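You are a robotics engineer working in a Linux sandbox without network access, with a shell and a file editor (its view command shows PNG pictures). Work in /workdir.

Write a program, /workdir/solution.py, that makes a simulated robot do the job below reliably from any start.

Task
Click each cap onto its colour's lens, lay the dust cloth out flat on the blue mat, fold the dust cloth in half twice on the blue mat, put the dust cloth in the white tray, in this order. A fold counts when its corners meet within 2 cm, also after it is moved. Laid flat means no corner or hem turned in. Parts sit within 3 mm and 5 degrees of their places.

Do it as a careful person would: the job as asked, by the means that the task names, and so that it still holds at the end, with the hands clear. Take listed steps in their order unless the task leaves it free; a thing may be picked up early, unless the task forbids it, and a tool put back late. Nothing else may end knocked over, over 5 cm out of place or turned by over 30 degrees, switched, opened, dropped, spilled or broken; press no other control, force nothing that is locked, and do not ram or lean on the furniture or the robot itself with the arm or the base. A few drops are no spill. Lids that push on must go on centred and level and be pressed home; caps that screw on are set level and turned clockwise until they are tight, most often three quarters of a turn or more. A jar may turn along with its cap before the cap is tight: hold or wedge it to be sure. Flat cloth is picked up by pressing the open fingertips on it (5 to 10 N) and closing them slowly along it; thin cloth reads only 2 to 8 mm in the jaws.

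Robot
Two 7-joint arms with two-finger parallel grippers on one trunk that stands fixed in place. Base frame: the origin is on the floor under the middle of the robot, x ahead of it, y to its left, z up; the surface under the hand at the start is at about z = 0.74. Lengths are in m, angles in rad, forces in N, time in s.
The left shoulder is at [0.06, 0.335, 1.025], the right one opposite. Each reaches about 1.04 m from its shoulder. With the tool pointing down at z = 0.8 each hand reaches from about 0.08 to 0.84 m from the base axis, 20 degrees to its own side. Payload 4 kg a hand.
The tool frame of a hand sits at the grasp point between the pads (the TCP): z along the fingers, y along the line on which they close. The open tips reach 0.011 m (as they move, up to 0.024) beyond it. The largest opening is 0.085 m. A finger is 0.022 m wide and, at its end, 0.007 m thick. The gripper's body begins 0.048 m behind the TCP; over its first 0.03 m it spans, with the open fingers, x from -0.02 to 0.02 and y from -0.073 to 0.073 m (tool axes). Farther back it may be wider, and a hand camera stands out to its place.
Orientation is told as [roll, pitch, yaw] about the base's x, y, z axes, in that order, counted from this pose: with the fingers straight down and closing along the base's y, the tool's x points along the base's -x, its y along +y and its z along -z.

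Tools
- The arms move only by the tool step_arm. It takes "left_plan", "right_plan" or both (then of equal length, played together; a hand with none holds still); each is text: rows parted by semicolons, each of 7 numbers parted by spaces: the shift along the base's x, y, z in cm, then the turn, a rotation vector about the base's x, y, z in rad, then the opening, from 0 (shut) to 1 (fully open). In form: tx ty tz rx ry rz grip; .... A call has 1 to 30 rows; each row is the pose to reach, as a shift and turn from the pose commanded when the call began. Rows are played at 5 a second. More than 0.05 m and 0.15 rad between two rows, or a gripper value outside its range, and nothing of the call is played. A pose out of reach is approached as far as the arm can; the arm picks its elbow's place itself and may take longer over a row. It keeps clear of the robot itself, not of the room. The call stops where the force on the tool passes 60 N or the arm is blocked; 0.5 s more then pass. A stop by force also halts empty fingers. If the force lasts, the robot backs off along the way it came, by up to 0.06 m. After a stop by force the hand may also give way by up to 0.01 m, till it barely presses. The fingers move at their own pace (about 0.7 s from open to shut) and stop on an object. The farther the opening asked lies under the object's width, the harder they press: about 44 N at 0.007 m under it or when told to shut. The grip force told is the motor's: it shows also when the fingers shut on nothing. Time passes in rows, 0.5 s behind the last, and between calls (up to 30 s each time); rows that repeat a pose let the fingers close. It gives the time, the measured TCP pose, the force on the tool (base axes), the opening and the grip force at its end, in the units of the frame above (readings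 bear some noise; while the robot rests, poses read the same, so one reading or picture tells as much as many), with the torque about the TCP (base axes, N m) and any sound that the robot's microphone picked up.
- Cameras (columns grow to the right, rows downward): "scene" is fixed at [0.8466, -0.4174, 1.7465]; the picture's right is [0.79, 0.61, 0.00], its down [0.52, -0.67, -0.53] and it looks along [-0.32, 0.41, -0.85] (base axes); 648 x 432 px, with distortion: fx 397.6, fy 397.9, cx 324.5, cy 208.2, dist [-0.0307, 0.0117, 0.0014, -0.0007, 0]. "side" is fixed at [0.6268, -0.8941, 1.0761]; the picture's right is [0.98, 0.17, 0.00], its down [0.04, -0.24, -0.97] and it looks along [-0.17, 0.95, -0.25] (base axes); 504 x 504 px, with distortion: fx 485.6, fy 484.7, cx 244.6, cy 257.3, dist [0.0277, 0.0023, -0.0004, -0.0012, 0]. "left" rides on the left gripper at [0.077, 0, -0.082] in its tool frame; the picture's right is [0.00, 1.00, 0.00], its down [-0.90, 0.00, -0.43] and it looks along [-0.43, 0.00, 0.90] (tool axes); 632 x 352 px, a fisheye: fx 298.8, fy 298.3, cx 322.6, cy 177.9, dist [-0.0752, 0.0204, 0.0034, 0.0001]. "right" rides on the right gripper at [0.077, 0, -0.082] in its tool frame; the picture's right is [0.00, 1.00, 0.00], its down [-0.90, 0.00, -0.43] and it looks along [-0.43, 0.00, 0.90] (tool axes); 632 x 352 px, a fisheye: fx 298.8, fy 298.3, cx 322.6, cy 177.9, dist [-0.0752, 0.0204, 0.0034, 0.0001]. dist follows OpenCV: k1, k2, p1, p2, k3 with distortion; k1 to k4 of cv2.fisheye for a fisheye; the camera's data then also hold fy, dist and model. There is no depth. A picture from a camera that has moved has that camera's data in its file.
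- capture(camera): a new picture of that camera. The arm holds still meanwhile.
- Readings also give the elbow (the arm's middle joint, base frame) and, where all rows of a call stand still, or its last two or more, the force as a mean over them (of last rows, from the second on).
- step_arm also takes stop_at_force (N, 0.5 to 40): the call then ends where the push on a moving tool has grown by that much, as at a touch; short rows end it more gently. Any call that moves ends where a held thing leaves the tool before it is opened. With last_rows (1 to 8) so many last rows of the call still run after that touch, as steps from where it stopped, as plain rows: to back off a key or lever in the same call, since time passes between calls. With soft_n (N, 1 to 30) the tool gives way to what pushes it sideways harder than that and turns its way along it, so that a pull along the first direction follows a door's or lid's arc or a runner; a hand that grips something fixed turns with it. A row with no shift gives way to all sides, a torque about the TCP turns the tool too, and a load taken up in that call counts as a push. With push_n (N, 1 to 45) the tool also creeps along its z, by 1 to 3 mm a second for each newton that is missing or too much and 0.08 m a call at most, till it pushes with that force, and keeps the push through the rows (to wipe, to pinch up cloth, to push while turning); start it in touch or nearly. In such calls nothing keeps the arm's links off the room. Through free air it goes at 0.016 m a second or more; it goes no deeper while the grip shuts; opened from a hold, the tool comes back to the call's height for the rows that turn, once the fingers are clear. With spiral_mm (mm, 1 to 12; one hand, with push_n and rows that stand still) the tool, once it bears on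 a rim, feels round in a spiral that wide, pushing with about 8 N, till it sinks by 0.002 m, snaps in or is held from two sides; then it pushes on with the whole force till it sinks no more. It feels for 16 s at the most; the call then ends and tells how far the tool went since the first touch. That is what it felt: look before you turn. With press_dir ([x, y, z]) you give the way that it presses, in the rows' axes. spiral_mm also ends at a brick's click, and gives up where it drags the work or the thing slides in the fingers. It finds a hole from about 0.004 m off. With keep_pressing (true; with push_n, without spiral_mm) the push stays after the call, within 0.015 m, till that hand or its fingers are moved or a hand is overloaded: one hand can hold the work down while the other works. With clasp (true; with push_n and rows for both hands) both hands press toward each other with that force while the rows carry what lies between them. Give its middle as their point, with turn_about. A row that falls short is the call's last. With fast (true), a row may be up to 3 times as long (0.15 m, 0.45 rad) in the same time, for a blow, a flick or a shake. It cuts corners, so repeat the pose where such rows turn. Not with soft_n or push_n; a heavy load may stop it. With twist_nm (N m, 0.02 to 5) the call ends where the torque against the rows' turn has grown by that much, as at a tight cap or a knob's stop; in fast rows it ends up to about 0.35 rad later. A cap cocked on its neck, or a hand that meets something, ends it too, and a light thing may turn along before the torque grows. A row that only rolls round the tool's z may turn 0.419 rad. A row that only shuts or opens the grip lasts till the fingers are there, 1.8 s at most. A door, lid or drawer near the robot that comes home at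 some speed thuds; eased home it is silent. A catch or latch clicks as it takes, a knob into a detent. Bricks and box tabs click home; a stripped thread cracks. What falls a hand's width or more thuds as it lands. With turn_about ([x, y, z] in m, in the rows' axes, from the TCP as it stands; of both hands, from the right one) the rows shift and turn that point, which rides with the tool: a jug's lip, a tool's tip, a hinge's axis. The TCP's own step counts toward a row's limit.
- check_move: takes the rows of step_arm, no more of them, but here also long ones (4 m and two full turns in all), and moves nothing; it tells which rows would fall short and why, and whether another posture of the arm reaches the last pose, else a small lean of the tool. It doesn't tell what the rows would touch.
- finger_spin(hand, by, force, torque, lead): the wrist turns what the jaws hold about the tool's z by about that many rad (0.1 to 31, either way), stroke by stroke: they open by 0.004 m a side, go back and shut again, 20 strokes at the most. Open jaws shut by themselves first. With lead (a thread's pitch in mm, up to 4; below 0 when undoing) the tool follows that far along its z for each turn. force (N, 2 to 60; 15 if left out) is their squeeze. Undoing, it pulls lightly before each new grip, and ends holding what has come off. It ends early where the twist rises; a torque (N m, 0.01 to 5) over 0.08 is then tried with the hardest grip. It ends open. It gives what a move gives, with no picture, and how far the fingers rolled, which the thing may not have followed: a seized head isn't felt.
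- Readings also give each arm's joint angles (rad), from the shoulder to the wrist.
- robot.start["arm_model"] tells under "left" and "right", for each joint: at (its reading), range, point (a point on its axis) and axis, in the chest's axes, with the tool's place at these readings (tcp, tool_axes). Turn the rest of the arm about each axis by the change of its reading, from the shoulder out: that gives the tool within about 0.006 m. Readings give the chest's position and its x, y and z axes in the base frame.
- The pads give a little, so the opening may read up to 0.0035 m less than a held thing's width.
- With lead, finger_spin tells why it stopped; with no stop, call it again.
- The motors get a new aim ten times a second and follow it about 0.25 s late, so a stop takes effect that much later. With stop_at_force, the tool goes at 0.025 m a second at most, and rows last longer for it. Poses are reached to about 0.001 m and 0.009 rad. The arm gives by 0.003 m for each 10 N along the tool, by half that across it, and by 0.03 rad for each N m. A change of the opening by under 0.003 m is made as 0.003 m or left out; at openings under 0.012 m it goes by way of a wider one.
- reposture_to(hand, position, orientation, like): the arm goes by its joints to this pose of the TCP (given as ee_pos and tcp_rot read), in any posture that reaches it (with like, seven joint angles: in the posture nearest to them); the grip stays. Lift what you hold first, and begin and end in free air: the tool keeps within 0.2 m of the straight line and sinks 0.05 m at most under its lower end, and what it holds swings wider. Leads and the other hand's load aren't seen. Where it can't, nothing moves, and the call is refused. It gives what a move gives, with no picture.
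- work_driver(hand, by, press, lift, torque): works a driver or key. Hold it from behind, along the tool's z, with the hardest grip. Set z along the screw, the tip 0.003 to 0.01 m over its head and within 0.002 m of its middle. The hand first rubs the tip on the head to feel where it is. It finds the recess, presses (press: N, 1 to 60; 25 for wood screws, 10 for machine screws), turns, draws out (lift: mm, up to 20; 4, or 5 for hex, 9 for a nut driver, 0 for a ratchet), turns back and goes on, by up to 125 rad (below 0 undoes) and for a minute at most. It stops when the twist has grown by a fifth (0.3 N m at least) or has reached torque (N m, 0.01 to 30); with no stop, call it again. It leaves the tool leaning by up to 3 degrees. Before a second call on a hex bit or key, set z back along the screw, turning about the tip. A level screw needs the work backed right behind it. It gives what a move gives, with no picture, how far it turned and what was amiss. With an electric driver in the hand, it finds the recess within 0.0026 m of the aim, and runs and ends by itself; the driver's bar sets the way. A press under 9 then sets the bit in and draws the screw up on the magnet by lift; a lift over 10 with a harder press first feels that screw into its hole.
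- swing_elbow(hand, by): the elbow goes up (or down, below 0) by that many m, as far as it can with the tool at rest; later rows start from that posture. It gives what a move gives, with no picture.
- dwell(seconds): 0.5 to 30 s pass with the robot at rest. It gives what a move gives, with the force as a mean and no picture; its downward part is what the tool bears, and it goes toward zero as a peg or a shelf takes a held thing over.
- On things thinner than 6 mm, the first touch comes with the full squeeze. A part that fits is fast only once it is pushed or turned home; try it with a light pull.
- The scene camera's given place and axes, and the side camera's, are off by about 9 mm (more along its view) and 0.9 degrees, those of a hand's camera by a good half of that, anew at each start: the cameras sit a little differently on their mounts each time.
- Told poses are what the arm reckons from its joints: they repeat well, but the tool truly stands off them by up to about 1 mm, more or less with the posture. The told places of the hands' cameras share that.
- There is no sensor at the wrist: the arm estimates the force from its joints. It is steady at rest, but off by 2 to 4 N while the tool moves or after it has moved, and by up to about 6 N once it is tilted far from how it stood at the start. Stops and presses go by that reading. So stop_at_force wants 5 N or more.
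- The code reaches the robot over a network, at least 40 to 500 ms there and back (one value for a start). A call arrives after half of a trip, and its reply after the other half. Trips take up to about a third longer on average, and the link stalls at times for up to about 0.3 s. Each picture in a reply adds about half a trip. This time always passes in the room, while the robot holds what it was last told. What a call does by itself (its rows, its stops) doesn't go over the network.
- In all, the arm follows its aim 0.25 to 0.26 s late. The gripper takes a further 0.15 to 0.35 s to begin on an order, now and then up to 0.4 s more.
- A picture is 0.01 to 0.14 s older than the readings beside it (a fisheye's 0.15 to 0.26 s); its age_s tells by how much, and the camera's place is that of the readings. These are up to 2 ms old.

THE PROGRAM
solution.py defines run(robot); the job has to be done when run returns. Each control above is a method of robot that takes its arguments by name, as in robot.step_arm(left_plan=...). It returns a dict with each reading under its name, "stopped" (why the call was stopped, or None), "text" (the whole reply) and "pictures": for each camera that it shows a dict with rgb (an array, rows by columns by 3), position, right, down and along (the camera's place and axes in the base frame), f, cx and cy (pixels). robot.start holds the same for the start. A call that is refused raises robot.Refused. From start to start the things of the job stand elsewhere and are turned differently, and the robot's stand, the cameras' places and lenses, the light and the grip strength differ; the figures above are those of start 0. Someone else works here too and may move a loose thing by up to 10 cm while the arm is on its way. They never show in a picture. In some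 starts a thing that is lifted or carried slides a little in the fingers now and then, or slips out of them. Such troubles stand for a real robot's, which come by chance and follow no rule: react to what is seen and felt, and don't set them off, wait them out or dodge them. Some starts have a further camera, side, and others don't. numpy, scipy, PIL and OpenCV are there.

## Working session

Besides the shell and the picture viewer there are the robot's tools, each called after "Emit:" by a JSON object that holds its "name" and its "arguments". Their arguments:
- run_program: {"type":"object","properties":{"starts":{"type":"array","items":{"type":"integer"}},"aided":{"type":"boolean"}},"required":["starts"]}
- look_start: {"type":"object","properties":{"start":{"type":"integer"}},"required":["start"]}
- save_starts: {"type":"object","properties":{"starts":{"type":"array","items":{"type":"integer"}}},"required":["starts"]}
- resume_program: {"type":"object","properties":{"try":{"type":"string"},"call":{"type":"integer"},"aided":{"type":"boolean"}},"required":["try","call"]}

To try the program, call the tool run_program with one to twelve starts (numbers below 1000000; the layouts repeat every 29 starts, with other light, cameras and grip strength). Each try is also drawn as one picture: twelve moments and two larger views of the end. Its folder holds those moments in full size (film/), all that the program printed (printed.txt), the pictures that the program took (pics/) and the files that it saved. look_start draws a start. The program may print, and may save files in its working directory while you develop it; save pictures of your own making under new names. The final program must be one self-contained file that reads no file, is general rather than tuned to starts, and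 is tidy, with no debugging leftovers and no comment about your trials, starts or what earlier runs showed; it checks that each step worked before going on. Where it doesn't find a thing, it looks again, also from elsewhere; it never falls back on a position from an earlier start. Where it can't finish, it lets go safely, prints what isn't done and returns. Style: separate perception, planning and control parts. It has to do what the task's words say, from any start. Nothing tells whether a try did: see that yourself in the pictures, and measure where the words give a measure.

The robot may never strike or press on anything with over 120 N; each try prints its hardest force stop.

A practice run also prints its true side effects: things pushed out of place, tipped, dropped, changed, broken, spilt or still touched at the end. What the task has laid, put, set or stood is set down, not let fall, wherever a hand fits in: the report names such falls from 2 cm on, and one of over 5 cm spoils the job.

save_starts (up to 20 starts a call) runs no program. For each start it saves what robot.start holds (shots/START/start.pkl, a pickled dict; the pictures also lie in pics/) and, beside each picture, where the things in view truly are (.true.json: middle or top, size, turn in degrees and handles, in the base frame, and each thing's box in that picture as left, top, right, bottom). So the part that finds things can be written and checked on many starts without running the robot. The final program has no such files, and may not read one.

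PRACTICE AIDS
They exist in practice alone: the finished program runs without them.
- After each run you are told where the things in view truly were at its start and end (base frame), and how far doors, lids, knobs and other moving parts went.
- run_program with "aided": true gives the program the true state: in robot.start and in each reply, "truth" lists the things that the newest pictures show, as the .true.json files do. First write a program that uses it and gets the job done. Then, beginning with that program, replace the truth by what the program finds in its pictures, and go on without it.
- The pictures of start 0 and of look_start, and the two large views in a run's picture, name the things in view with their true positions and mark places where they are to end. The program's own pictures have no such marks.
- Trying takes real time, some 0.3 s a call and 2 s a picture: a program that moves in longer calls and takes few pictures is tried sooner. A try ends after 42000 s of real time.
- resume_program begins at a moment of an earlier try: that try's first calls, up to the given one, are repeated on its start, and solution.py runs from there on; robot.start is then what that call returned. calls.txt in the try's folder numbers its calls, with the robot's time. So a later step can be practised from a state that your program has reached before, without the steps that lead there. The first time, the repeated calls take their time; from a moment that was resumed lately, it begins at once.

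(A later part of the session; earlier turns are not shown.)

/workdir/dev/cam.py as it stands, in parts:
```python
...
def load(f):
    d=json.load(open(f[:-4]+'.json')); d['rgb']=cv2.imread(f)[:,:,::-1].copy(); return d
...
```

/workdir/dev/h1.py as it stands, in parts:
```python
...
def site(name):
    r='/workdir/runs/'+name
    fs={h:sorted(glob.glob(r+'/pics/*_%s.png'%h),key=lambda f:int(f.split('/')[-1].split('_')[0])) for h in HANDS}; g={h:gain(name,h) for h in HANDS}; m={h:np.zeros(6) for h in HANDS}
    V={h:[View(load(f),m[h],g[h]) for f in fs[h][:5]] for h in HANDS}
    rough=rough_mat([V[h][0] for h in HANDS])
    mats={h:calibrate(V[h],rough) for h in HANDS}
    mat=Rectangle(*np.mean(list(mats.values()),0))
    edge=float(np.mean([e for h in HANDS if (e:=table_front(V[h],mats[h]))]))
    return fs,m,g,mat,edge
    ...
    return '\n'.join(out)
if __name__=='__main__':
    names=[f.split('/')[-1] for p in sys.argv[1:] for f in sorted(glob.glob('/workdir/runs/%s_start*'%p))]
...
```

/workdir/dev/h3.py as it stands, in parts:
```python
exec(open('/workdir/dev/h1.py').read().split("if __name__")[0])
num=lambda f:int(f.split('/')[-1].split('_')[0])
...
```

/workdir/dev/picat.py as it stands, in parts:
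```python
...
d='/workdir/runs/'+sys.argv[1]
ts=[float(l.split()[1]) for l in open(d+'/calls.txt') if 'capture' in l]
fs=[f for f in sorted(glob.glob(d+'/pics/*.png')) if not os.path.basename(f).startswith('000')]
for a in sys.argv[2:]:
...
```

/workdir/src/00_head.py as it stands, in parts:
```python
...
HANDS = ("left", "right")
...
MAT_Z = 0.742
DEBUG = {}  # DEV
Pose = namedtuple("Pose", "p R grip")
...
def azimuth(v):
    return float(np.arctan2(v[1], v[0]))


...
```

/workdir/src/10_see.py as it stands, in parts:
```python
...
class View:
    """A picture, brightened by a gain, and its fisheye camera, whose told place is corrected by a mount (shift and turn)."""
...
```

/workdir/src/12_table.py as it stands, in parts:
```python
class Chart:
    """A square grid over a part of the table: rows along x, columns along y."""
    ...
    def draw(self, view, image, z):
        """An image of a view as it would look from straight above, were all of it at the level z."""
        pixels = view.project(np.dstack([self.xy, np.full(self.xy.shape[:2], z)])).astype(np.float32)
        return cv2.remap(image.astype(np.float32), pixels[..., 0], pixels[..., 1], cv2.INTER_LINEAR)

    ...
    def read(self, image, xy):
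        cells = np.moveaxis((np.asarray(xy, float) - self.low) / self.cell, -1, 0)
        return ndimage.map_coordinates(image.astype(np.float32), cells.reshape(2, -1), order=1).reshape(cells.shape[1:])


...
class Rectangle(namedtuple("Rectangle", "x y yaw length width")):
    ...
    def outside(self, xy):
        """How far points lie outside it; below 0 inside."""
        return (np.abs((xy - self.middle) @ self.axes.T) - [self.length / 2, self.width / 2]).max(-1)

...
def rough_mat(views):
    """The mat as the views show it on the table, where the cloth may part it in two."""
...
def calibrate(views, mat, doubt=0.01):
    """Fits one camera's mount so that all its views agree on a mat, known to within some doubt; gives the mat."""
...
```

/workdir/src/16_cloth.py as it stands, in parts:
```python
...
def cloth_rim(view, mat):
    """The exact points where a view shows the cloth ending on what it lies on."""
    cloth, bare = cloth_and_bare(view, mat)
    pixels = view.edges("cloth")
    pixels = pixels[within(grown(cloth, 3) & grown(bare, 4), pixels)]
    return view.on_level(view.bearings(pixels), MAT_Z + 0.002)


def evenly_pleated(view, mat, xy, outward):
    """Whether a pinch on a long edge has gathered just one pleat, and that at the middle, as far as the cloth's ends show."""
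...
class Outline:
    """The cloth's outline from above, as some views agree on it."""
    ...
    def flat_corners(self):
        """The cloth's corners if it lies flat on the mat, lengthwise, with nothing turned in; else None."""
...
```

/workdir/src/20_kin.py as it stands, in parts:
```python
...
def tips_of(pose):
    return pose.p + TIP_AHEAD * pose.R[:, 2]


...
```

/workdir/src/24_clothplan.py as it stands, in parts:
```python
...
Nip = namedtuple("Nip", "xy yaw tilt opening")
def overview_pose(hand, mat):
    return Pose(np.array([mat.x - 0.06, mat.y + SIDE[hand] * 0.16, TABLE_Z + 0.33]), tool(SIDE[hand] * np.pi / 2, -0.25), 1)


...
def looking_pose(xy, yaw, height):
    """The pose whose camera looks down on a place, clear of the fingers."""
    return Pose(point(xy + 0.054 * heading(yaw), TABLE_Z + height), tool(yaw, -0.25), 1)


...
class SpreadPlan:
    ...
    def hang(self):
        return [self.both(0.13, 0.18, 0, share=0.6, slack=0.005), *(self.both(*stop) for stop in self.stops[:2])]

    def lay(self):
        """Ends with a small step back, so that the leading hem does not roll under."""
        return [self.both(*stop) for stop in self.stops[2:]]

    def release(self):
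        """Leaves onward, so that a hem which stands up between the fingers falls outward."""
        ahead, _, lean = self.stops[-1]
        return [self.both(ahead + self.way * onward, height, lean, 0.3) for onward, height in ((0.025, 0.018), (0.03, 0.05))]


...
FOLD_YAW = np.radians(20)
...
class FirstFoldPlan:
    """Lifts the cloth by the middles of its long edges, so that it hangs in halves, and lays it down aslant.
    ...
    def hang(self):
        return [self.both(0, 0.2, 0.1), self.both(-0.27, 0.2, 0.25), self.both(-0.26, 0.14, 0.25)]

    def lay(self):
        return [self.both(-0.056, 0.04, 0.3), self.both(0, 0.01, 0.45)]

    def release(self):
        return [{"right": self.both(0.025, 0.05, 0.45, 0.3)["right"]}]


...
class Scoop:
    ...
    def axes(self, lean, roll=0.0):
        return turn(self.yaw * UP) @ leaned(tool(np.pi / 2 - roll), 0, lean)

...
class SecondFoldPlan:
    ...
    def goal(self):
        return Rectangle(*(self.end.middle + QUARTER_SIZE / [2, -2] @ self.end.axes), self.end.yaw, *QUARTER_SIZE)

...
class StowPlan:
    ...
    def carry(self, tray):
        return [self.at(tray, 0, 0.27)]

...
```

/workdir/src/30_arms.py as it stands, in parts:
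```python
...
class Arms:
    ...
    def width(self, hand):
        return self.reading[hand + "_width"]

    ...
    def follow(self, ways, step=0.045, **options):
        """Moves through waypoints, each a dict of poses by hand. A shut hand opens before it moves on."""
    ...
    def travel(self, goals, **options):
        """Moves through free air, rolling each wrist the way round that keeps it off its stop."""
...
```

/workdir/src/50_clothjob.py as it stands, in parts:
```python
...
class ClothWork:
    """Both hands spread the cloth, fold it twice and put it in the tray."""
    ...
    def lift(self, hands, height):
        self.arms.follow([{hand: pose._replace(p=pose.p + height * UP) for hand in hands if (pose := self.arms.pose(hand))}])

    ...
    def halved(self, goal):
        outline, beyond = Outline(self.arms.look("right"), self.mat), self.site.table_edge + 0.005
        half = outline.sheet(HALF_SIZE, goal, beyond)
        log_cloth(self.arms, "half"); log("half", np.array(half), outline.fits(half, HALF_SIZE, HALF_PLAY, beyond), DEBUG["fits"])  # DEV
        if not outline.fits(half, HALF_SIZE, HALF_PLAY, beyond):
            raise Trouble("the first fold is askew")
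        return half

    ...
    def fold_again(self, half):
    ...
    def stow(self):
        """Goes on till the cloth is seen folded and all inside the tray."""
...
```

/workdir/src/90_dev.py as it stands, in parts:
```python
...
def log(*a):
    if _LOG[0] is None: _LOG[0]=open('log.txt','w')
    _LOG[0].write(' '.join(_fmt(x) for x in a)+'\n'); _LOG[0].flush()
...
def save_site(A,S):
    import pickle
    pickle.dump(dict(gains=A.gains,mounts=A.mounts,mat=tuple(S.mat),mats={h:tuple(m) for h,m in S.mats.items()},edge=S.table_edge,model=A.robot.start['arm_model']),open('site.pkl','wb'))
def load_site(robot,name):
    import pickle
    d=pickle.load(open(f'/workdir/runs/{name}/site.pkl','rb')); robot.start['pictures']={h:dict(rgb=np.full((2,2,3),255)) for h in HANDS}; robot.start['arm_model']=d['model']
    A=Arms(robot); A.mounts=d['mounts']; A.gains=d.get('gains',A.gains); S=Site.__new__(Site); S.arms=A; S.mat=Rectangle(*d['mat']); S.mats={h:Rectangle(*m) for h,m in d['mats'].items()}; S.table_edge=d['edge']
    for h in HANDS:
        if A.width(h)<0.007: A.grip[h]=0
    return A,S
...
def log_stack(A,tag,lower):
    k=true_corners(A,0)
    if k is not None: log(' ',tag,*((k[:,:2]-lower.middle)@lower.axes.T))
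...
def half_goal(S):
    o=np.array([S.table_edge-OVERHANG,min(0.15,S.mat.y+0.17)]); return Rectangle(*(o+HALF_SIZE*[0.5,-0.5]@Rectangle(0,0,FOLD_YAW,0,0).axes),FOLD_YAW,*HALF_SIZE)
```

View /tmp/pl_left.png

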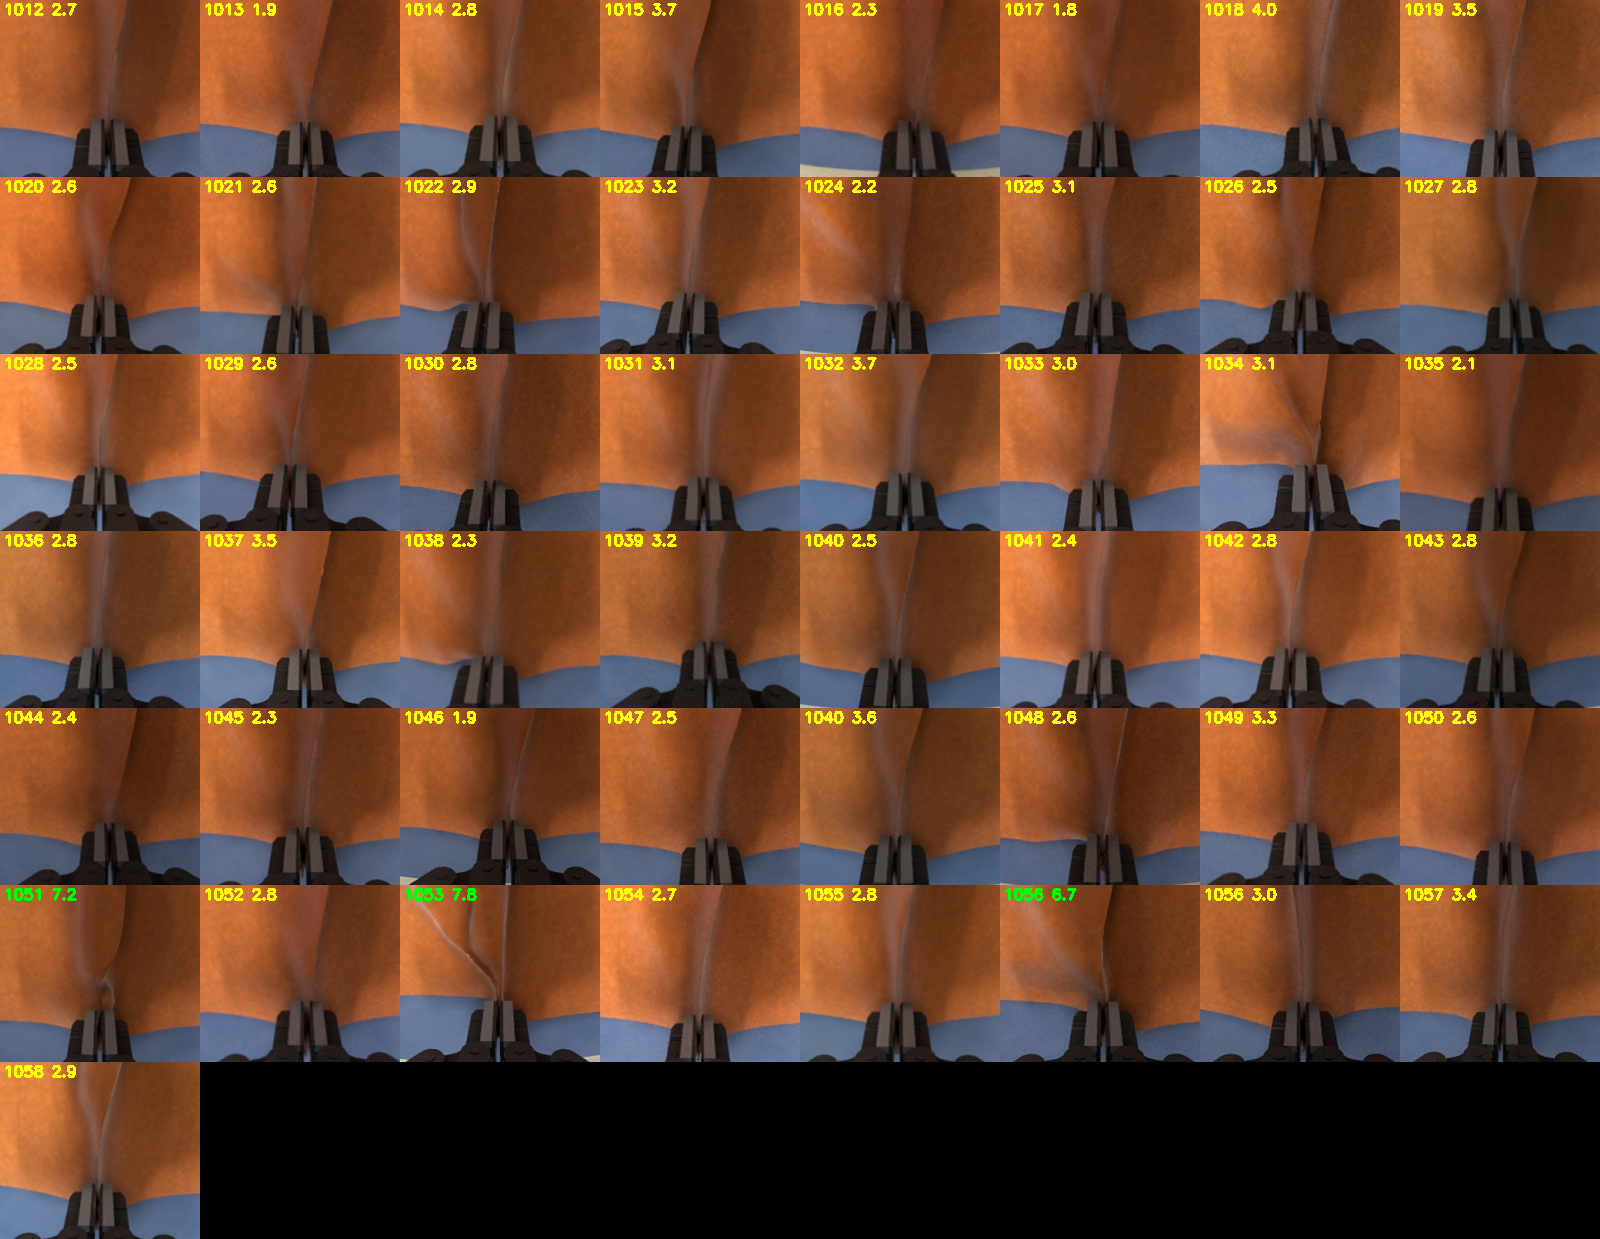

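```bash
cd /workdir && cat > dev/h4.py <<'EOF'
exec(open('/workdir/dev/lib.py').read())
R=pickle.load(open('/tmp/h3.pkl','rb'))
def tcp(f):
    d=json.load(open(f[:-4]+'.json')); r,dn,al=(np.array(d[k]) for k in('right','down','along'))
    x=-0.90*dn-0.43*al; z=-0.43*dn+0.9*al; x/=np.linalg.norm(x); z/=np.linalg.norm(z)
    M=np.column_stack([x,r,z]); return Pose(np.array(d['position'])-M@[0.077,0,-0.082],M,0)
for r in R:
    mat=Rectangle(*r['mat']); s='%s %.1f'%(r['name'][-4:],r['p96'])
    for h in HANDS:
        f=r['f'][h][-1]; v=View(load(f),r['m'][h],r['g'][h]); P=tcp(f); xy=tips_of(P)[:2]; yaw=azimuth(P.R[:,1])-np.pi/2
        rim=cloth_rim(v,mat); out,along=Rectangle(0,0,yaw,0,0).axes@(rim[mat.outside(rim)<-0.005]-xy).T
        evenly_pleated(v,mat,xy,yaw); e=DEBUG['ends']
        st=[]
        for a,b in((0.012,0.03),(0.03,0.06),(0.06,0.12)):
            o=[np.median(out[(w*along>a)&(w*along<b)&(np.abs(out-0.02)<0.04)]) for w in(1,-1)]; st.append(1000*(o[0]-o[1]))
            if a==0.012: mean=500*sum(o)
        s+=' | %s tilt %.2f yaw %.2f step %5.1f %5.1f %5.1f mean %.1f gath %.0f diff %5.1f'%(h[0],np.arcsin(P.R[2,0]),yaw,*st,mean,1000*(0.398-np.abs(e).sum()),1000*np.sum(e))
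    print(s+(' <<<' if r['p96']>5 else ''))
EOF
python3 dev/h4.py 2>&1 | grep -v Warn
```

```text
  return _methods._mean(a, axis=axis, dtype=dtype,
  ret = ret.dtype.type(ret / rcount)
1012 2.7 | l tilt 0.00 yaw 1.56 step   nan   3.0   1.5 mean nan gath 38 diff   5.3 | r tilt 0.01 yaw -1.58 step  11.6   7.0   3.6 mean 20.0 gath 50 diff  -6.1
1013 1.9 | l tilt 0.00 yaw 1.55 step   nan   4.4   5.8 mean nan gath 45 diff   8.1 | r tilt 0.00 yaw -1.58 step   nan   9.4   8.0 mean nan gath 44 diff  -2.6
1014 2.8 | l tilt -0.00 yaw 1.55 step   nan   2.7   1.0 mean nan gath 45 diff   7.6 | r tilt -0.00 yaw -1.58 step   nan   7.5   4.2 mean nan gath 49 diff  -4.9
1015 3.7 | l tilt 0.00 yaw -4.71 step   nan   3.1   1.8 mean nan gath 44 diff   2.0 | r tilt 0.01 yaw -1.54 step   nan   7.9   6.2 mean nan gath 48 diff  -5.5
1016 2.3 | l tilt 0.00 yaw -4.71 step   nan   4.3   4.3 mean nan gath 41 diff   7.1 | r tilt 0.00 yaw -1.56 step  10.0   6.8   4.9 mean 17.2 gath 47 diff  -3.3
1017 1.8 | l tilt 0.00 yaw 1.57 step   nan   2.6   2.8 mean nan gath 41 diff   8.0 | r tilt 0.00 yaw -1.55 step   nan   6.6   5.0 mean nan gath 46 diff  -4.7
1018 4.0 | l tilt -0.00 yaw 1.56 step   nan   2.5   2.0 mean nan gath 46 diff   6.0 | r tilt -0.00 yaw -1.55 step   nan  10.2   7.1 mean nan gath 50 diff  -5.4
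1019 3.5 | l tilt -0.00 yaw 1.56 step   nan   2.8   2.5 mean nan gath 45 diff   8.7 | r tilt -0.00 yaw -1.55 step  14.6  10.6   7.4 mean 20.4 gath 48 diff  -2.6
1020 2.6 | l tilt -0.00 yaw 1.55 step   nan   2.0   1.3 mean nan gath 43 diff   9.4 | r tilt 0.00 yaw -1.59 step  11.4   8.2   4.0 mean 16.2 gath 46 diff  -5.3
1021 2.6 | l tilt 0.00 yaw 1.56 step   nan   7.3   3.2 mean nan gath 50 diff   5.8 | r tilt 0.00 yaw -1.59 step   8.8   4.7   1.8 mean 17.2 gath 50 diff  -4.1
1022 2.9 | l tilt 0.00 yaw 1.57 step   nan   6.6   8.4 mean nan gath 55 diff   3.5 | r tilt 0.00 yaw -1.55 step  13.8  10.9   9.8 mean 19.3 gath 48 diff  -5.3
1023 3.2 | l tilt -0.00 yaw 1.56 step   nan   4.0   3.5 mean nan gath 42 diff   7.0 | r tilt -0.00 yaw -1.57 step   nan   9.3   6.2 mean nan gath 52 diff  -4.6
1024 2.2 | l tilt 0.00 yaw -4.70 step   nan  10.9  11.4 mean nan gath 55 diff   2.3 | r tilt -0.00 yaw -1.57 step  12.8   8.9   6.4 mean 18.6 gath 47 diff  -4.2
1025 3.1 | l tilt -0.00 yaw 1.54 step   nan   3.2   0.9 mean nan gath 46 diff   7.0 | r tilt 0.01 yaw -1.57 step  12.8   9.1   6.4 mean 20.8 gath 47 diff  -3.8
1026 2.5 | l tilt 0.01 yaw 1.54 step   nan   6.7   5.4 mean nan gath 58 diff   6.3 | r tilt 0.01 yaw -1.60 step  11.4   8.1   4.4 mean 15.4 gath 48 diff  -4.4
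1027 2.8 | l tilt -0.00 yaw 1.54 step   nan  -0.1  -0.1 mean nan gath 41 diff  -1.2 | r tilt -0.00 yaw -1.56 step   nan   9.1   6.6 mean nan gath 49 diff  -5.3
1028 2.5 | l tilt 0.00 yaw 1.56 step   nan   1.9   0.1 mean nan gath 52 diff   2.7 | r tilt 0.01 yaw -1.57 step  13.8   9.2   3.8 mean 21.1 gath 52 diff  -6.3
1029 2.6 | l tilt -0.01 yaw 1.56 step   nan   1.8   1.1 mean nan gath 46 diff   5.2 | r tilt 0.00 yaw -1.57 step  12.1   7.4   4.5 mean 18.9 gath 51 diff  -4.9
1030 2.8 | l tilt -0.00 yaw 1.57 step   nan   4.2   2.6 mean nan gath 46 diff   6.2 | r tilt 0.00 yaw -1.55 step   nan   9.6   6.8 mean nan gath 49 diff  -4.9
1031 3.1 | l tilt -0.00 yaw 1.56 step   nan   3.7   0.5 mean nan gath 48 diff   8.5 | r tilt 0.00 yaw -1.55 step  11.0   7.1   4.5 mean 18.9 gath 50 diff  -8.2
1032 3.7 | l tilt 0.00 yaw -4.71 step   nan   5.1   4.8 mean nan gath 46 diff   9.6 | r tilt -0.00 yaw -1.57 step  11.8   8.0   4.7 mean 18.1 gath 49 diff  -5.3
1033 3.0 | l tilt -0.00 yaw 1.55 step   nan   6.9   2.6 mean nan gath 54 diff   8.1 | r tilt -0.00 yaw -1.56 step  11.4   8.5   7.5 mean 19.1 gath 45 diff  -3.6
1034 3.1 | l tilt -0.00 yaw 1.57 step   nan  13.1   9.3 mean nan gath 46 diff   6.6 | r tilt 0.00 yaw -1.57 step   nan   8.4   7.4 mean nan gath 47 diff  -5.6
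1035 2.1 | l tilt -0.00 yaw 1.55 step   nan   2.1   1.5 mean nan gath 48 diff   8.6 | r tilt -0.00 yaw -1.56 step  12.6   8.6   6.6 mean 18.9 gath 48 diff  -4.2
1036 2.8 | l tilt 0.00 yaw 1.55 step   nan   2.9   2.9 mean nan gath 43 diff   1.6 | r tilt 0.00 yaw -1.57 step  11.4   8.5   7.6 mean 20.2 gath 51 diff  -5.7
1037 3.5 | l tilt 0.00 yaw 1.56 step   nan   6.5   4.6 mean nan gath 53 diff   5.3 | r tilt -0.00 yaw -1.57 step  13.8  11.1   7.8 mean 17.4 gath 48 diff  -4.8
1038 2.3 | l tilt 0.01 yaw 1.56 step   nan   5.0   6.3 mean nan gath 56 diff   6.2 | r tilt -0.00 yaw -1.56 step   9.7   6.5   6.1 mean 17.5 gath 51 diff  -6.6
1039 3.2 | l tilt -0.01 yaw 1.55 step   nan   2.2   0.7 mean nan gath 51 diff   3.7 | r tilt 0.00 yaw -1.56 step   nan   7.1   5.5 mean nan gath 50 diff  -4.0
1040 2.5 | l tilt -0.00 yaw -4.70 step   nan   3.0   2.5 mean nan gath 45 diff  10.6 | r tilt 0.00 yaw -1.56 step  10.7   7.2   3.5 mean 15.6 gath 49 diff  -6.7
1041 2.4 | l tilt 0.00 yaw 1.57 step   nan   2.4   1.3 mean nan gath 42 diff   6.1 | r tilt -0.00 yaw -1.56 step   nan   6.9   3.7 mean nan gath 46 diff  -6.1
1042 2.8 | l tilt -0.00 yaw 1.56 step   nan   1.4   1.7 mean nan gath 51 diff   7.8 | r tilt -0.01 yaw -1.56 step  11.7   8.4   5.9 mean 19.7 gath 45 diff  -4.9
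1043 2.8 | l tilt -0.00 yaw 1.54 step   nan   1.2  -0.3 mean nan gath 49 diff   5.9 | r tilt 0.00 yaw -1.58 step  11.9   7.7   3.0 mean 19.3 gath 50 diff  -6.1
1044 2.4 | l tilt 0.00 yaw 1.55 step   nan   3.5   3.9 mean nan gath 42 diff   5.3 | r tilt 0.01 yaw -1.61 step   nan   8.3   2.3 mean nan gath 46 diff  -5.0
1045 2.3 | l tilt -0.00 yaw -4.68 step   nan   5.2   4.6 mean nan gath 44 diff   6.3 | r tilt 0.00 yaw -1.56 step  10.0   5.8   2.0 mean 17.7 gath 48 diff  -5.5
1046 1.9 | l tilt 0.01 yaw -4.71 step   nan   3.0   3.8 mean nan gath 53 diff   4.4 | r tilt 0.00 yaw -1.58 step  11.0   6.3   0.9 mean 17.3 gath 48 diff  -5.1
1047 2.5 | l tilt 0.00 yaw 1.57 step   nan   4.9   4.3 mean nan gath 46 diff   7.5 | r tilt 0.00 yaw -1.56 step  12.4   9.0   5.9 mean 18.3 gath 50 diff  -5.0
1040 3.6 | l tilt -0.01 yaw 1.56 step   nan   1.5   0.8 mean nan gath 45 diff   9.7 | r tilt -0.00 yaw -1.56 step  11.6   7.9   4.8 mean 16.6 gath 50 diff  -5.1
1048 2.6 | l tilt 0.00 yaw 1.55 step   nan   6.2   5.1 mean nan gath 51 diff   2.2 | r tilt 0.00 yaw -1.59 step   9.7   6.5   4.5 mean 17.4 gath 51 diff  -6.4
1049 3.3 | l tilt 0.00 yaw 1.55 step   nan   3.7   2.6 mean nan gath 46 diff  11.6 | r tilt -0.00 yaw -1.57 step  11.2   6.6   4.0 mean 16.9 gath 48 diff  -8.4
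1050 2.6 | l tilt 0.00 yaw 1.55 step   nan   1.3   1.0 mean nan gath 46 diff   6.8 | r tilt 0.00 yaw -1.58 step  10.7   7.5   6.3 mean 16.3 gath 52 diff  -4.9
1051 7.2 | l tilt -0.00 yaw 1.55 step   nan   6.8   6.2 mean nan gath 53 diff   3.5 | r tilt 0.00 yaw -1.57 step   9.1   8.7   8.8 mean 10.7 gath 50 diff  -6.5 <<<
1052 2.8 | l tilt 0.00 yaw 1.57 step   nan   3.1   2.2 mean nan gath 40 diff   2.1 | r tilt -0.00 yaw -1.57 step   nan   9.1   4.1 mean nan gath 48 diff  -6.2
1053 7.8 | l tilt -0.01 yaw 1.54 step   nan  17.2  12.8 mean nan gath 51 diff -13.3 | r tilt 0.00 yaw -1.57 step  14.2  11.3  12.0 mean 19.3 gath 49 diff  -0.2 <<<
1054 2.7 | l tilt 0.00 yaw -4.70 step   3.5   4.6   4.1 mean 16.6 gath 46 diff   7.8 | r tilt -0.00 yaw -1.55 step   nan  10.8   7.2 mean nan gath 47 diff  -3.8
1055 2.8 | l tilt -0.00 yaw 1.54 step   nan   2.0   1.8 mean nan gath 45 diff   7.0 | r tilt 0.00 yaw -1.59 step   nan   7.2   3.5 mean nan gath 48 diff  -6.2
1056 6.7 | l tilt -0.01 yaw 1.57 step   nan  19.3  17.5 mean nan gath 39 diff -16.4 | r tilt 0.00 yaw -1.56 step   nan  13.6  16.7 mean nan gath 43 diff  -3.9 <<<
1056 3.0 | l tilt -0.00 yaw -4.70 step   nan  -7.5  -1.7 mean nan gath 42 diff  -2.3 | r tilt 0.00 yaw -1.56 step   nan  -3.8  -1.7 mean nan gath 48 diff  11.3
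1057 3.4 | l tilt 0.01 yaw 1.55 step   nan   4.4   2.4 mean nan gath 55 diff   7.1 | r tilt -0.00 yaw -1.57 step  11.8   9.4   6.1 mean 18.4 gath 49 diff  -4.8
1058 2.9 | l tilt -0.00 yaw 1.57 step   nan   3.3   5.2 mean nan gath 51 diff   7.4 | r tilt -0.00 yaw -1.57 step  13.5   9.3   5.6 mean 21.9 gath 50 diff  -7.3
```

```bash
cd /workdir && cat > dev/h5.py <<'EOF'
exec(open('/workdir/dev/h1.py').read().split("if __name__")[0])
num=lambda f:int(f.split('/')[-1].split('_')[0])
rows=[]
for name,n0 in [(a.split(':')[0],int(a.split(':')[1])) for a in sys.argv[2:]]:
    fs,m,g,mat,edge=site(name); ims=[]
    cam={h:(P:=overview_pose(h,mat)).p+P.R@[0.077,0,-0.082] for h in HANDS}
    for f in fs['left']:
        if num(f)<n0 or len(ims)>=int(sys.argv[1]): continue
        if np.linalg.norm(json.load(open(f[:-4]+'.json'))['position']-cam['left'])<0.012:
            f2=[q for q in fs['right'] if num(q)>num(f)][0]
            V=[View(load(q),m[h],g[h]) for q,h in((f,'left'),(f2,'right'))]
            ch=Chart(mat.middle-[0.27,0.32],mat.middle+[0.25,0.32],0.0024)
            D=[ch.draw(v,v.rgb.astype(np.float32),MAT_Z) for v in V]; k=D[0].shape[1]//2
            im=np.uint8(np.hstack([D[1][:,:k],D[0][:,k:]]))[::-1,::-1,::-1].copy(); cv2.putText(im,'%s %d'%(name[-4:],num(f)),(3,14),0,0.5,(0,255,255),2); ims.append(im)
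    ims+=[ims[0]*0]*(-len(ims)%6); rows+=[np.hstack(ims[i:i+6]) for i in range(0,len(ims),6)]
w=min(r.shape[1] for r in rows); cv2.imwrite('/tmp/ov.png',np.vstack([r[:,:w] for r in rows]))
EOF
python3 dev/h5.py 12 208_start1051:247 208_start1053:280 208_start1056:244
```

```text
(no output)
```

View /tmp/ov.png

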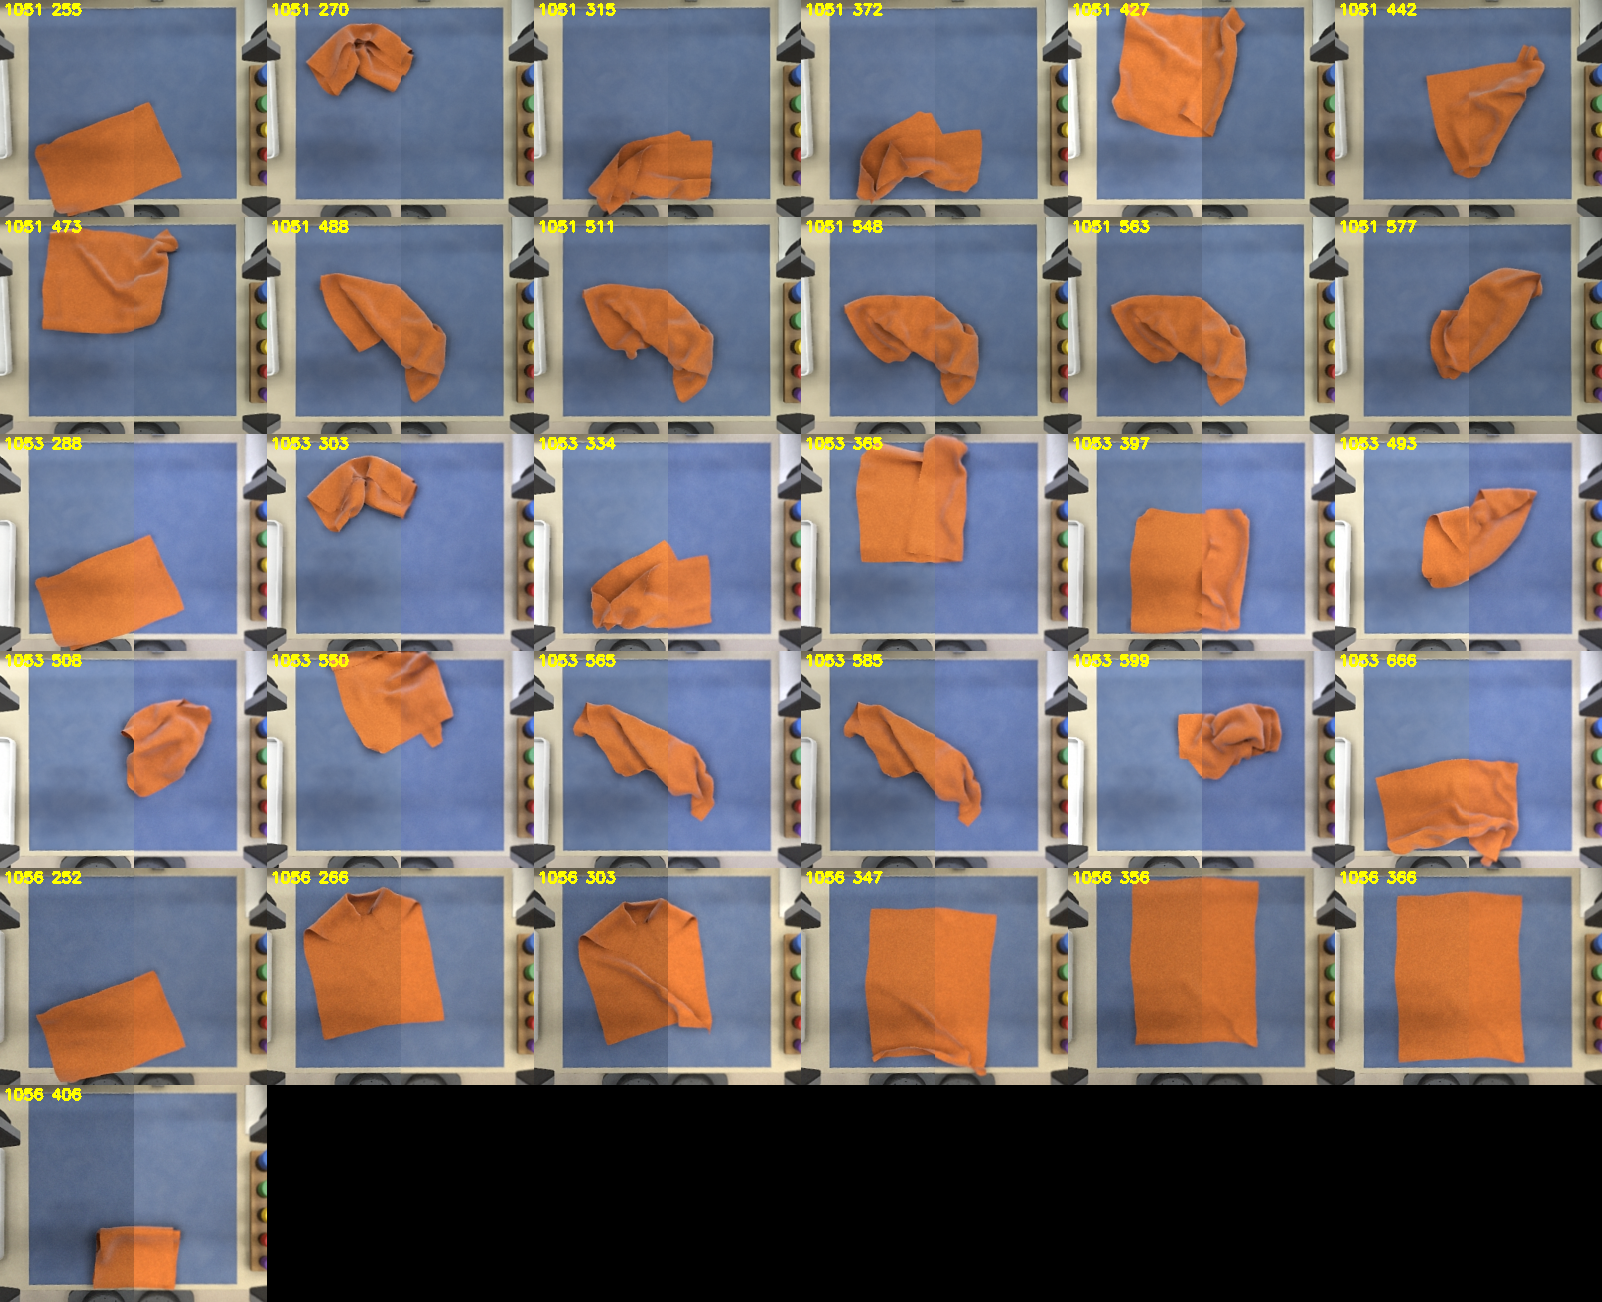

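```bash
cd /workdir; cat src/90_dev.py mk.sh; ls -t exp | head -5; cat > dev/h6.py <<'EOF'
exec(open('/workdir/dev/h1.py').read().split("if __name__")[0])
num=lambda f:int(f.split('/')[-1].split('_')[0])
for name,ns in [('208_start1051',(228,239,246,256)),('208_start1053',(261,272,279,289)),('208_start1056',(224,235,243,253))]:
    fs,m,g,mat,edge=site(name); r='/workdir/runs/'+name
    L=[l.split() for l in open(r+'/calls.txt') if len(l.split())>3 and l.split()[0].isdigit()]; caps=[int(l[0]) for l in L if l[3]=='capture']
    pics=sorted(n for f in glob.glob(r+'/pics/*.png') if (n:=num(f))>0); print(name,len(caps),len(pics),[(n,caps[pics.index(n)]) for n in ns])
EOF
python3 dev/h6.py
```

```text
import time as _time
_T=[_time.time()]
QUIET=[True]
def log_step(A,rows,options):
    r=A.reading; gap=min(hand_gap(*[rows[h][k] if h in rows else A.pose(h) for h in HANDS]) for k in range(len(next(iter(rows.values())))))
    odd=['GAP %.3f'%gap]*(gap<0.015)+[l[:150] for l in r['text'].split('\n') if 'out of reach' in l or l.startswith('heard') and 'snap' not in l]
    for h in rows:
        j=r[h+'_joint angles']
        if j[1]<0.2 or abs(j[0])>1.8 or abs(j[6])>2.95: odd.append('%s joints %s'%(h,j))
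    if QUIET[0] and not odd and (not r['stopped'] or 'spiral_mm' in options or 'left the tool' in r['stopped']): return
    log('  STEP t=%.1f'%r['time_s'],(r['stopped'] or '')[:110],odd or '',' | '.join('%s %s F%s w%.4f'%(h[0],r[h+'_ee_pos'],r[h+'_force'],r[h+'_width']) for h in rows))
def truth(r):
    return {t['name']:t for t in (r.get('truth') or [])}
def true_corners(A,show=True):
    c=truth(A.reading).get('dust cloth')
    if not c: return None
    k=np.array(c['own_corners'])
    if show: print('  CLOTH',c['own_corners'],c['lies_open'],c['top_z'],{f'{i}{j}':int(round(1000*np.linalg.norm(k[i]-k[j]))) for i in range(4) for j in range(i)})
    return k
def pinch(A,tg,g0=0.55,force=7,n=10,shift=None,g1=0):
    A.follow([{h:tips_at(h,xy,0.035,R,g0) for h,(xy,R) in tg.items()},{h:tips_at(h,xy,0.002,R,g0) for h,(xy,R) in tg.items()}])
    rows={}
    for h in tg:
        p=A.pose(h); s=shift[h] if shift else np.zeros(3)
        rows[h]=[p]*2+[Pose(p.p+s*k/n,p.R,g0+(g1-g0)*k/n) for k in range(1,n+1)]+[Pose(p.p+s,p.R,g1)]
    return A.play(rows,push_n=force)
def chk(A,hand,poses):
    now=A.pose(hand)
    plan="; ".join(" ".join("%.4f"%v for v in [*(100*(p.p-now.p)),*turn_between(now.R,p.R),p.grip]) for p in poses)
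    t=A.robot.check_move(**{hand+'_plan':plan})['text']
    return 'ok' if t.startswith('every') else t[26:200]
def lower_tip_at(p,R,grip):
    w=grip*FULL_OPENING; n=R[:,1]*np.sign(R[2,1])
    return Pose(np.array(p)+n*w/2-(TIP_AHEAD-0.013*grip**2)*R[:,2],R,grip)

np.set_printoptions(precision=4,suppress=True,legacy='1.25')
def _fmt(a):
    if isinstance(a,(float,np.floating)): return '%.4f'%a
    if isinstance(a,np.ndarray): return '['+' '.join('%.0f'%(1000*x) if abs(x)>0.02 else '%.1f'%(1000*x) for x in a.ravel())+']'
    if isinstance(a,(tuple,list)): return '('+' '.join(_fmt(x) for x in a)+')'
    return str(a)
_LOG=[None]
def log(*a):
    if _LOG[0] is None: _LOG[0]=open('log.txt','w')
    _LOG[0].write(' '.join(_fmt(x) for x in a)+'\n'); _LOG[0].flush()
def true_cap(A,c):
    t=truth(A.reading).get(c+' lens cap'); return t and (np.array(t['centre']),t['tilt'])
def log_cloth(A,tag):
    c=truth(A.reading).get('dust cloth')
    if not c: return None
    k=np.array(c['own_corners']); d={f'{i}{j}':int(round(1000*np.linalg.norm(k[i]-k[j]))) for i in range(4) for j in range(i)}
    near=' '.join('%s:%d'%(a,b) for a,b in d.items() if b<100)
    log(' CLOTH',tag,'t%.0f'%A.reading['time_s'],*(k[:2] if near.count(':')>1 else k),near,'open %.2f'%c['lies_open'],'top %.3f'%c['top_z'])
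    return k
def rel(A,hand,p):
    q=A.pose(hand); return (p-tips_of(q))@q.R
def rel_near(A,hand):
    k=true_corners(A,0)
    if k is None: return ''
    t=tips_of(A.pose(hand)); i=np.linalg.norm(k-t,axis=1).argmin(); return ('%s c%d w%.1f'%(hand[0],i,1000*A.width(hand)),rel(A,hand,k[i]))
def true_ends(A,hand):
    k=true_corners(A,0)
    if k is None: return ''
    t=tips_of(A.pose(hand)); i=np.argsort(np.abs(k[:,1]-t[1]))[:2]
    return [rel(A,hand,k[j]) for j in i]
def save_site(A,S):
    import pickle
    pickle.dump(dict(gains=A.gains,mounts=A.mounts,mat=tuple(S.mat),mats={h:tuple(m) for h,m in S.mats.items()},edge=S.table_edge,model=A.robot.start['arm_model']),open('site.pkl','wb'))
def load_site(robot,name):
    import pickle
    d=pickle.load(open(f'/workdir/runs/{name}/site.pkl','rb')); robot.start['pictures']={h:dict(rgb=np.full((2,2,3),255)) for h in HANDS}; robot.start['arm_model']=d['model']
    A=Arms(robot); A.mounts=d['mounts']; A.gains=d.get('gains',A.gains); S=Site.__new__(Site); S.arms=A; S.mat=Rectangle(*d['mat']); S.mats={h:Rectangle(*m) for h,m in d['mats'].items()}; S.table_edge=d['edge']
    for h in HANDS:
        if A.width(h)<0.007: A.grip[h]=0
    return A,S
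def resumed(robot):
    import glob,pickle,os
    t=robot.start['time_s']; p=np.array(robot.start['left_ee_pos'])
    found=[f for f in sorted(glob.glob('/workdir/runs/*_start*/site.pkl'))[-40:] if os.path.exists(f[:-8]+'calls.txt') and any(l.split()[3]=='dwell' and abs(float(l.split()[1])-t)<0.06 for l in open(f[:-8]+'calls.txt') if len(l.split())>3)
           and abs(pickle.load(open(f,'rb'))['mat'][1]-truth(robot.start)['blue mat']['top'][1])<0.01]
    log('site',t,[f.split('/')[-2] for f in found]); A,S=load_site(robot,found[0].split('/')[-2]); save_site(A,S); return A,S
def variant(options):
    import os
    f='/workdir/exp/counter'; k=int(open(f).read()); open(f,'w').write(str(k+1)); v=options[k%len(options)]; log('VARIANT',k,v); return v
def log_stack(A,tag,lower):
    k=true_corners(A,0)
    if k is not None: log(' ',tag,*((k[:,:2]-lower.middle)@lower.axes.T))
def peek(A,hand,T,phi,elev=0.6,d=0.16):
    R=tool(phi,np.pi/2-elev-0.445); cam=np.array(T)-d*np.array([np.cos(elev)*np.cos(phi),np.cos(elev)*np.sin(phi),-np.sin(elev)])
    g=Pose(cam-R@[0.077,0,-0.082],R,1); up=g._replace(p=g.p+0.08*UP)
    A.travel({hand:up}); A.follow([{hand:g}]); v=A.look(hand)[0]; A.follow([{hand:up}]); return v
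def gaps(A,tag,ref):
    k=true_corners(A,0)
    if k is None: return
    log('  ',tag,*((k[1:,:2]-k[0,:2])@Rectangle(0,0,ref,0,0).axes.T),'max %.0f'%(1000*np.linalg.norm(k[:,None]-k[None],axis=2).max()),'w%.1f'%(1000*A.width('left')))
def half_goal(S):
    o=np.array([S.table_edge-OVERHANG,min(0.15,S.mat.y+0.17)]); return Rectangle(*(o+HALF_SIZE*[0.5,-0.5]@Rectangle(0,0,FOLD_YAW,0,0).axes),FOLD_YAW,*HALF_SIZE)
#!/bin/bash
# mk.sh exp.py : library + experiment -> solution.py
cd /workdir; cat src/[0-8]*.py src/90_dev.py $1 > solution.py; python3 -m py_compile solution.py
python3 dev/names.py solution.py | grep -v 'self in top\|self shoulder\|self barrel\|self band'
u5.py
u4.py
u3.py
u2.py
u1.py
208_start1051 543 543 [(228, 192), (239, 202), (246, 209), (256, 218)]
208_start1053 435 435 [(261, 226), (272, 236), (279, 243), (289, 252)]
208_start1056 86 86 [(224, 194), (235, 204), (243, 211), (253, 220)]
```

```bash
cd /workdir && sed -n 188,212p runs/208_start1051/calls.txt | tr '\n' '|'; cat > dev/h7.py <<'EOF'
exec(open('/workdir/dev/h1.py').read().split("if __name__")[0])
model=pickle.load(open('/workdir/runs/207_start345/site.pkl','rb'))['model']
for name,(a,b) in [('208_start1051',(226,228)),('208_start1053',(260,261)),('208_start1056',(223,224))]:
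    r='/workdir/runs/'+name
    fs,m,g,mat,edge=site(name)
    m2={h:np.zeros(6) for h in HANDS}; V={h:[View(load(f),m2[h],g[h]) for f in fs[h][:5]] for h in HANDS}; rough=rough_mat([V[h][0] for h in HANDS]); mats={h:calibrate(V[h],rough) for h in HANDS}
    o=Outline([View(load(r+'/pics/%d_%s.png'%(n,h)),m[h],g[h]) for n,h in((a,'left'),(b,'right'))],mat); c=o.flat_corners(); plan=FirstFoldPlan(o,c,mat,edge)
    print(name,c.round(3).tolist(),plan.nips,plan.half_span)
    pickle.dump(dict(gains=g,mounts=m,mat=tuple(mat),mats={h:tuple(x) for h,x in mats.items()},edge=edge,model=model,nips={h:tuple(n) for h,n in plan.nips.items()},half_span=plan.half_span),open(r+'/site.pkl','wb'))
EOF
python3 dev/h7.py
cat > exp/v0.py <<'EOF'
def at_pleat(robot):
    import pickle
    t=robot.start['time_s']
    name=[n for n,c in (('208_start1051',200),('208_start1053',234),('208_start1056',202)) if abs(float(open(f'/workdir/runs/{n}/calls.txt').readlines()[c-1].split()[1])-t)<0.3][0]
    A,S=load_site(robot,name); save_site(A,S); d=pickle.load(open(f'/workdir/runs/{name}/site.pkl','rb'))
    plan=FirstFoldPlan.__new__(FirstFoldPlan); plan.nips={h:Nip(*n) for h,n in d['nips'].items()}; plan.half_span=d['half_span']; plan.goal=half_goal(S)
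    log(name,'widths',A.width('left'),A.width('right'))
    return A,S,ClothWork(A,S),plan
def fold_on(W,plan):
    W.folds=1
    W.carry(plan.hang(),0.03); W.carry(plan.lay(),0.025); W.half=plan.goal
    W.arms.follow(plan.release(),step=0.03); W.lift(["right"],0.08)
    W.arms.travel({"right": looking_pose(plan.goal.middle-0.03*plan.goal.axes[1],FOLD_YAW+np.pi,0.26)})
EOF
cat exp/v0.py > exp/v1.py; cat >> exp/v1.py <<'EOF'
HALF_PLAY=0.015
def run(robot):
    A,S,W,plan=at_pleat(robot)
    fold_on(W,plan); half=W.halved(plan.goal); log_stack(A,'half corners',half)
    W.fold_again(half); W.stow()
EOF
./mk.sh exp/v1.py
```

```text
188 366.4 s step_arm|189 370.0 s step_arm|190 371.6 s dwell|191 372.1 s capture|192 373.0 s capture|193 375.7 s step_arm|194 378.6 s step_arm|195 380.1 s dwell|196 380.6 s capture|197 381.4 s capture|198 388.4 s step_arm|199 390.4 s step_arm|200 392.0 s dwell|201 392.6 s capture|202 393.4 s capture|203 398.6 s step_arm|204 402.3 s step_arm|205 404.3 s step_arm|206 405.8 s step_arm|207 409.2 s step_arm|208 410.8 s dwell|209 411.3 s capture|210 415.1 s step_arm|211 416.6 s step_arm|212 418.5 s step_arm|208_start1051 [[0.452, -0.22], [0.846, -0.221], [0.849, 0.072], [0.454, 0.079]] {'left': Nip(xy=array([0.65134986, 0.06281643]), yaw=1.5525532287244779, tilt=np.float64(6.661338147750939e-16), opening=0.5), 'right': Nip(xy=array([ 0.64936169, -0.20118584]), yaw=-1.5743473853187915, tilt=np.float64(6.661338147750939e-16), opening=0.5)} 0.1310048795383413
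208_start1053 [[0.456, -0.166], [0.851, -0.168], [0.849, 0.128], [0.458, 0.136]] {'left': Nip(xy=array([0.65332712, 0.12102469]), yaw=1.550889274471978, tilt=np.float64(6.661338147750939e-16), opening=0.5), 'right': Nip(xy=array([ 0.65370968, -0.144978  ]), yaw=-1.5777591076256523, tilt=np.float64(6.661338147750939e-16), opening=0.5)} 0.13200148403412168
208_start1056 [[0.454, -0.145], [0.848, -0.14], [0.843, 0.154], [0.451, 0.156]] {'left': Nip(xy=array([0.64689973, 0.14311773]), yaw=1.5677707649887362, tilt=np.float64(6.661338147750939e-16), opening=0.5), 'right': Nip(xy=array([ 0.65051345, -0.12288397]), yaw=-1.5577629419067116, tilt=np.float64(6.661338147750939e-16), opening=0.5)} 0.1320131183564995
ATTR? self axis 503
ATTR? self axis 517
ATTR? self radius 493
ATTR? self axis 519
ATTR? self axis 497
ATTR? self axis 493
ATTR? self radius 507
ATTR? self axis 493
ATTR? self radius 520
ATTR? self axis 507
ATTR? self axis 520
```

Emit:
{"name": "resume_program", "arguments": {"try": "208_start1053", "call": 234, "aided": true}}

```text
start 1053: the program ran to its end; ended at 475 s after 53 calls; force stops 0; side effects: none; picture: runs/209_start1053/film.png
truly, at the start (base frame, m): purple lens cap middle [0.485, -0.581, 0.746], turned -110.0 degrees; red lens cap middle [0.679, -0.479, 0.746], turned 103.0 degrees; yellow lens cap middle [0.658, -0.418, 0.746], turned -49.0 degrees; green lens cap middle [0.75, -0.443, 0.746], turned 30.0 degrees; blue lens cap middle [0.543, -0.479, 0.746], turned -11.0 degrees; dust cloth middle [0.638, -0.034, 0.751], its own corners [[0.515, -0.236, 0.743], [0.662, -0.167, 0.743], [0.77, 0.16, 0.762], [0.636, 0.094, 0.743]], 39% lying open; blue mat top [0.675, -0.06, 0.742], turned -90.0 degrees; white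 tray top [0.581, 0.329, 0.744], turned -91.0 degrees; chamber cover middle [0.58, -0.62, 0.757], turned -90.0 degrees; scrap tray middle [0.72, -0.62, 0.751], turned -90.0 degrees
truly, at the end (base frame, m): purple lens cap middle [0.503, -0.37, 0.776], turned -52.0 degrees; red lens cap middle [0.555, -0.37, 0.782], turned 131.0 degrees; yellow lens cap middle [0.611, -0.37, 0.79], turned -36.0 degrees; green lens cap middle [0.67, -0.37, 0.778], turned 35.0 degrees; blue lens cap middle [0.733, -0.37, 0.786], turned 75.0 degrees; dust cloth middle [0.573, 0.322, 0.749], its own corners [[0.479, 0.4, 0.745], [0.463, 0.375, 0.757], [0.487, 0.397, 0.75], [0.482, 0.382, 0.745]], 27% lying open; blue mat top [0.675, -0.06, 0.742], turned -90.0 degrees; white tray top [0.581, 0.329, 0.744], turned -91.0 degrees; white tray middle [0.581, 0.329, 0.755], turned -91.0 degrees; chamber cover middle [0.58, -0.62, 0.757], turned -90.0 degrees; scrap tray middle [0.72, -0.62, 0.751], turned -90.0 degrees
```

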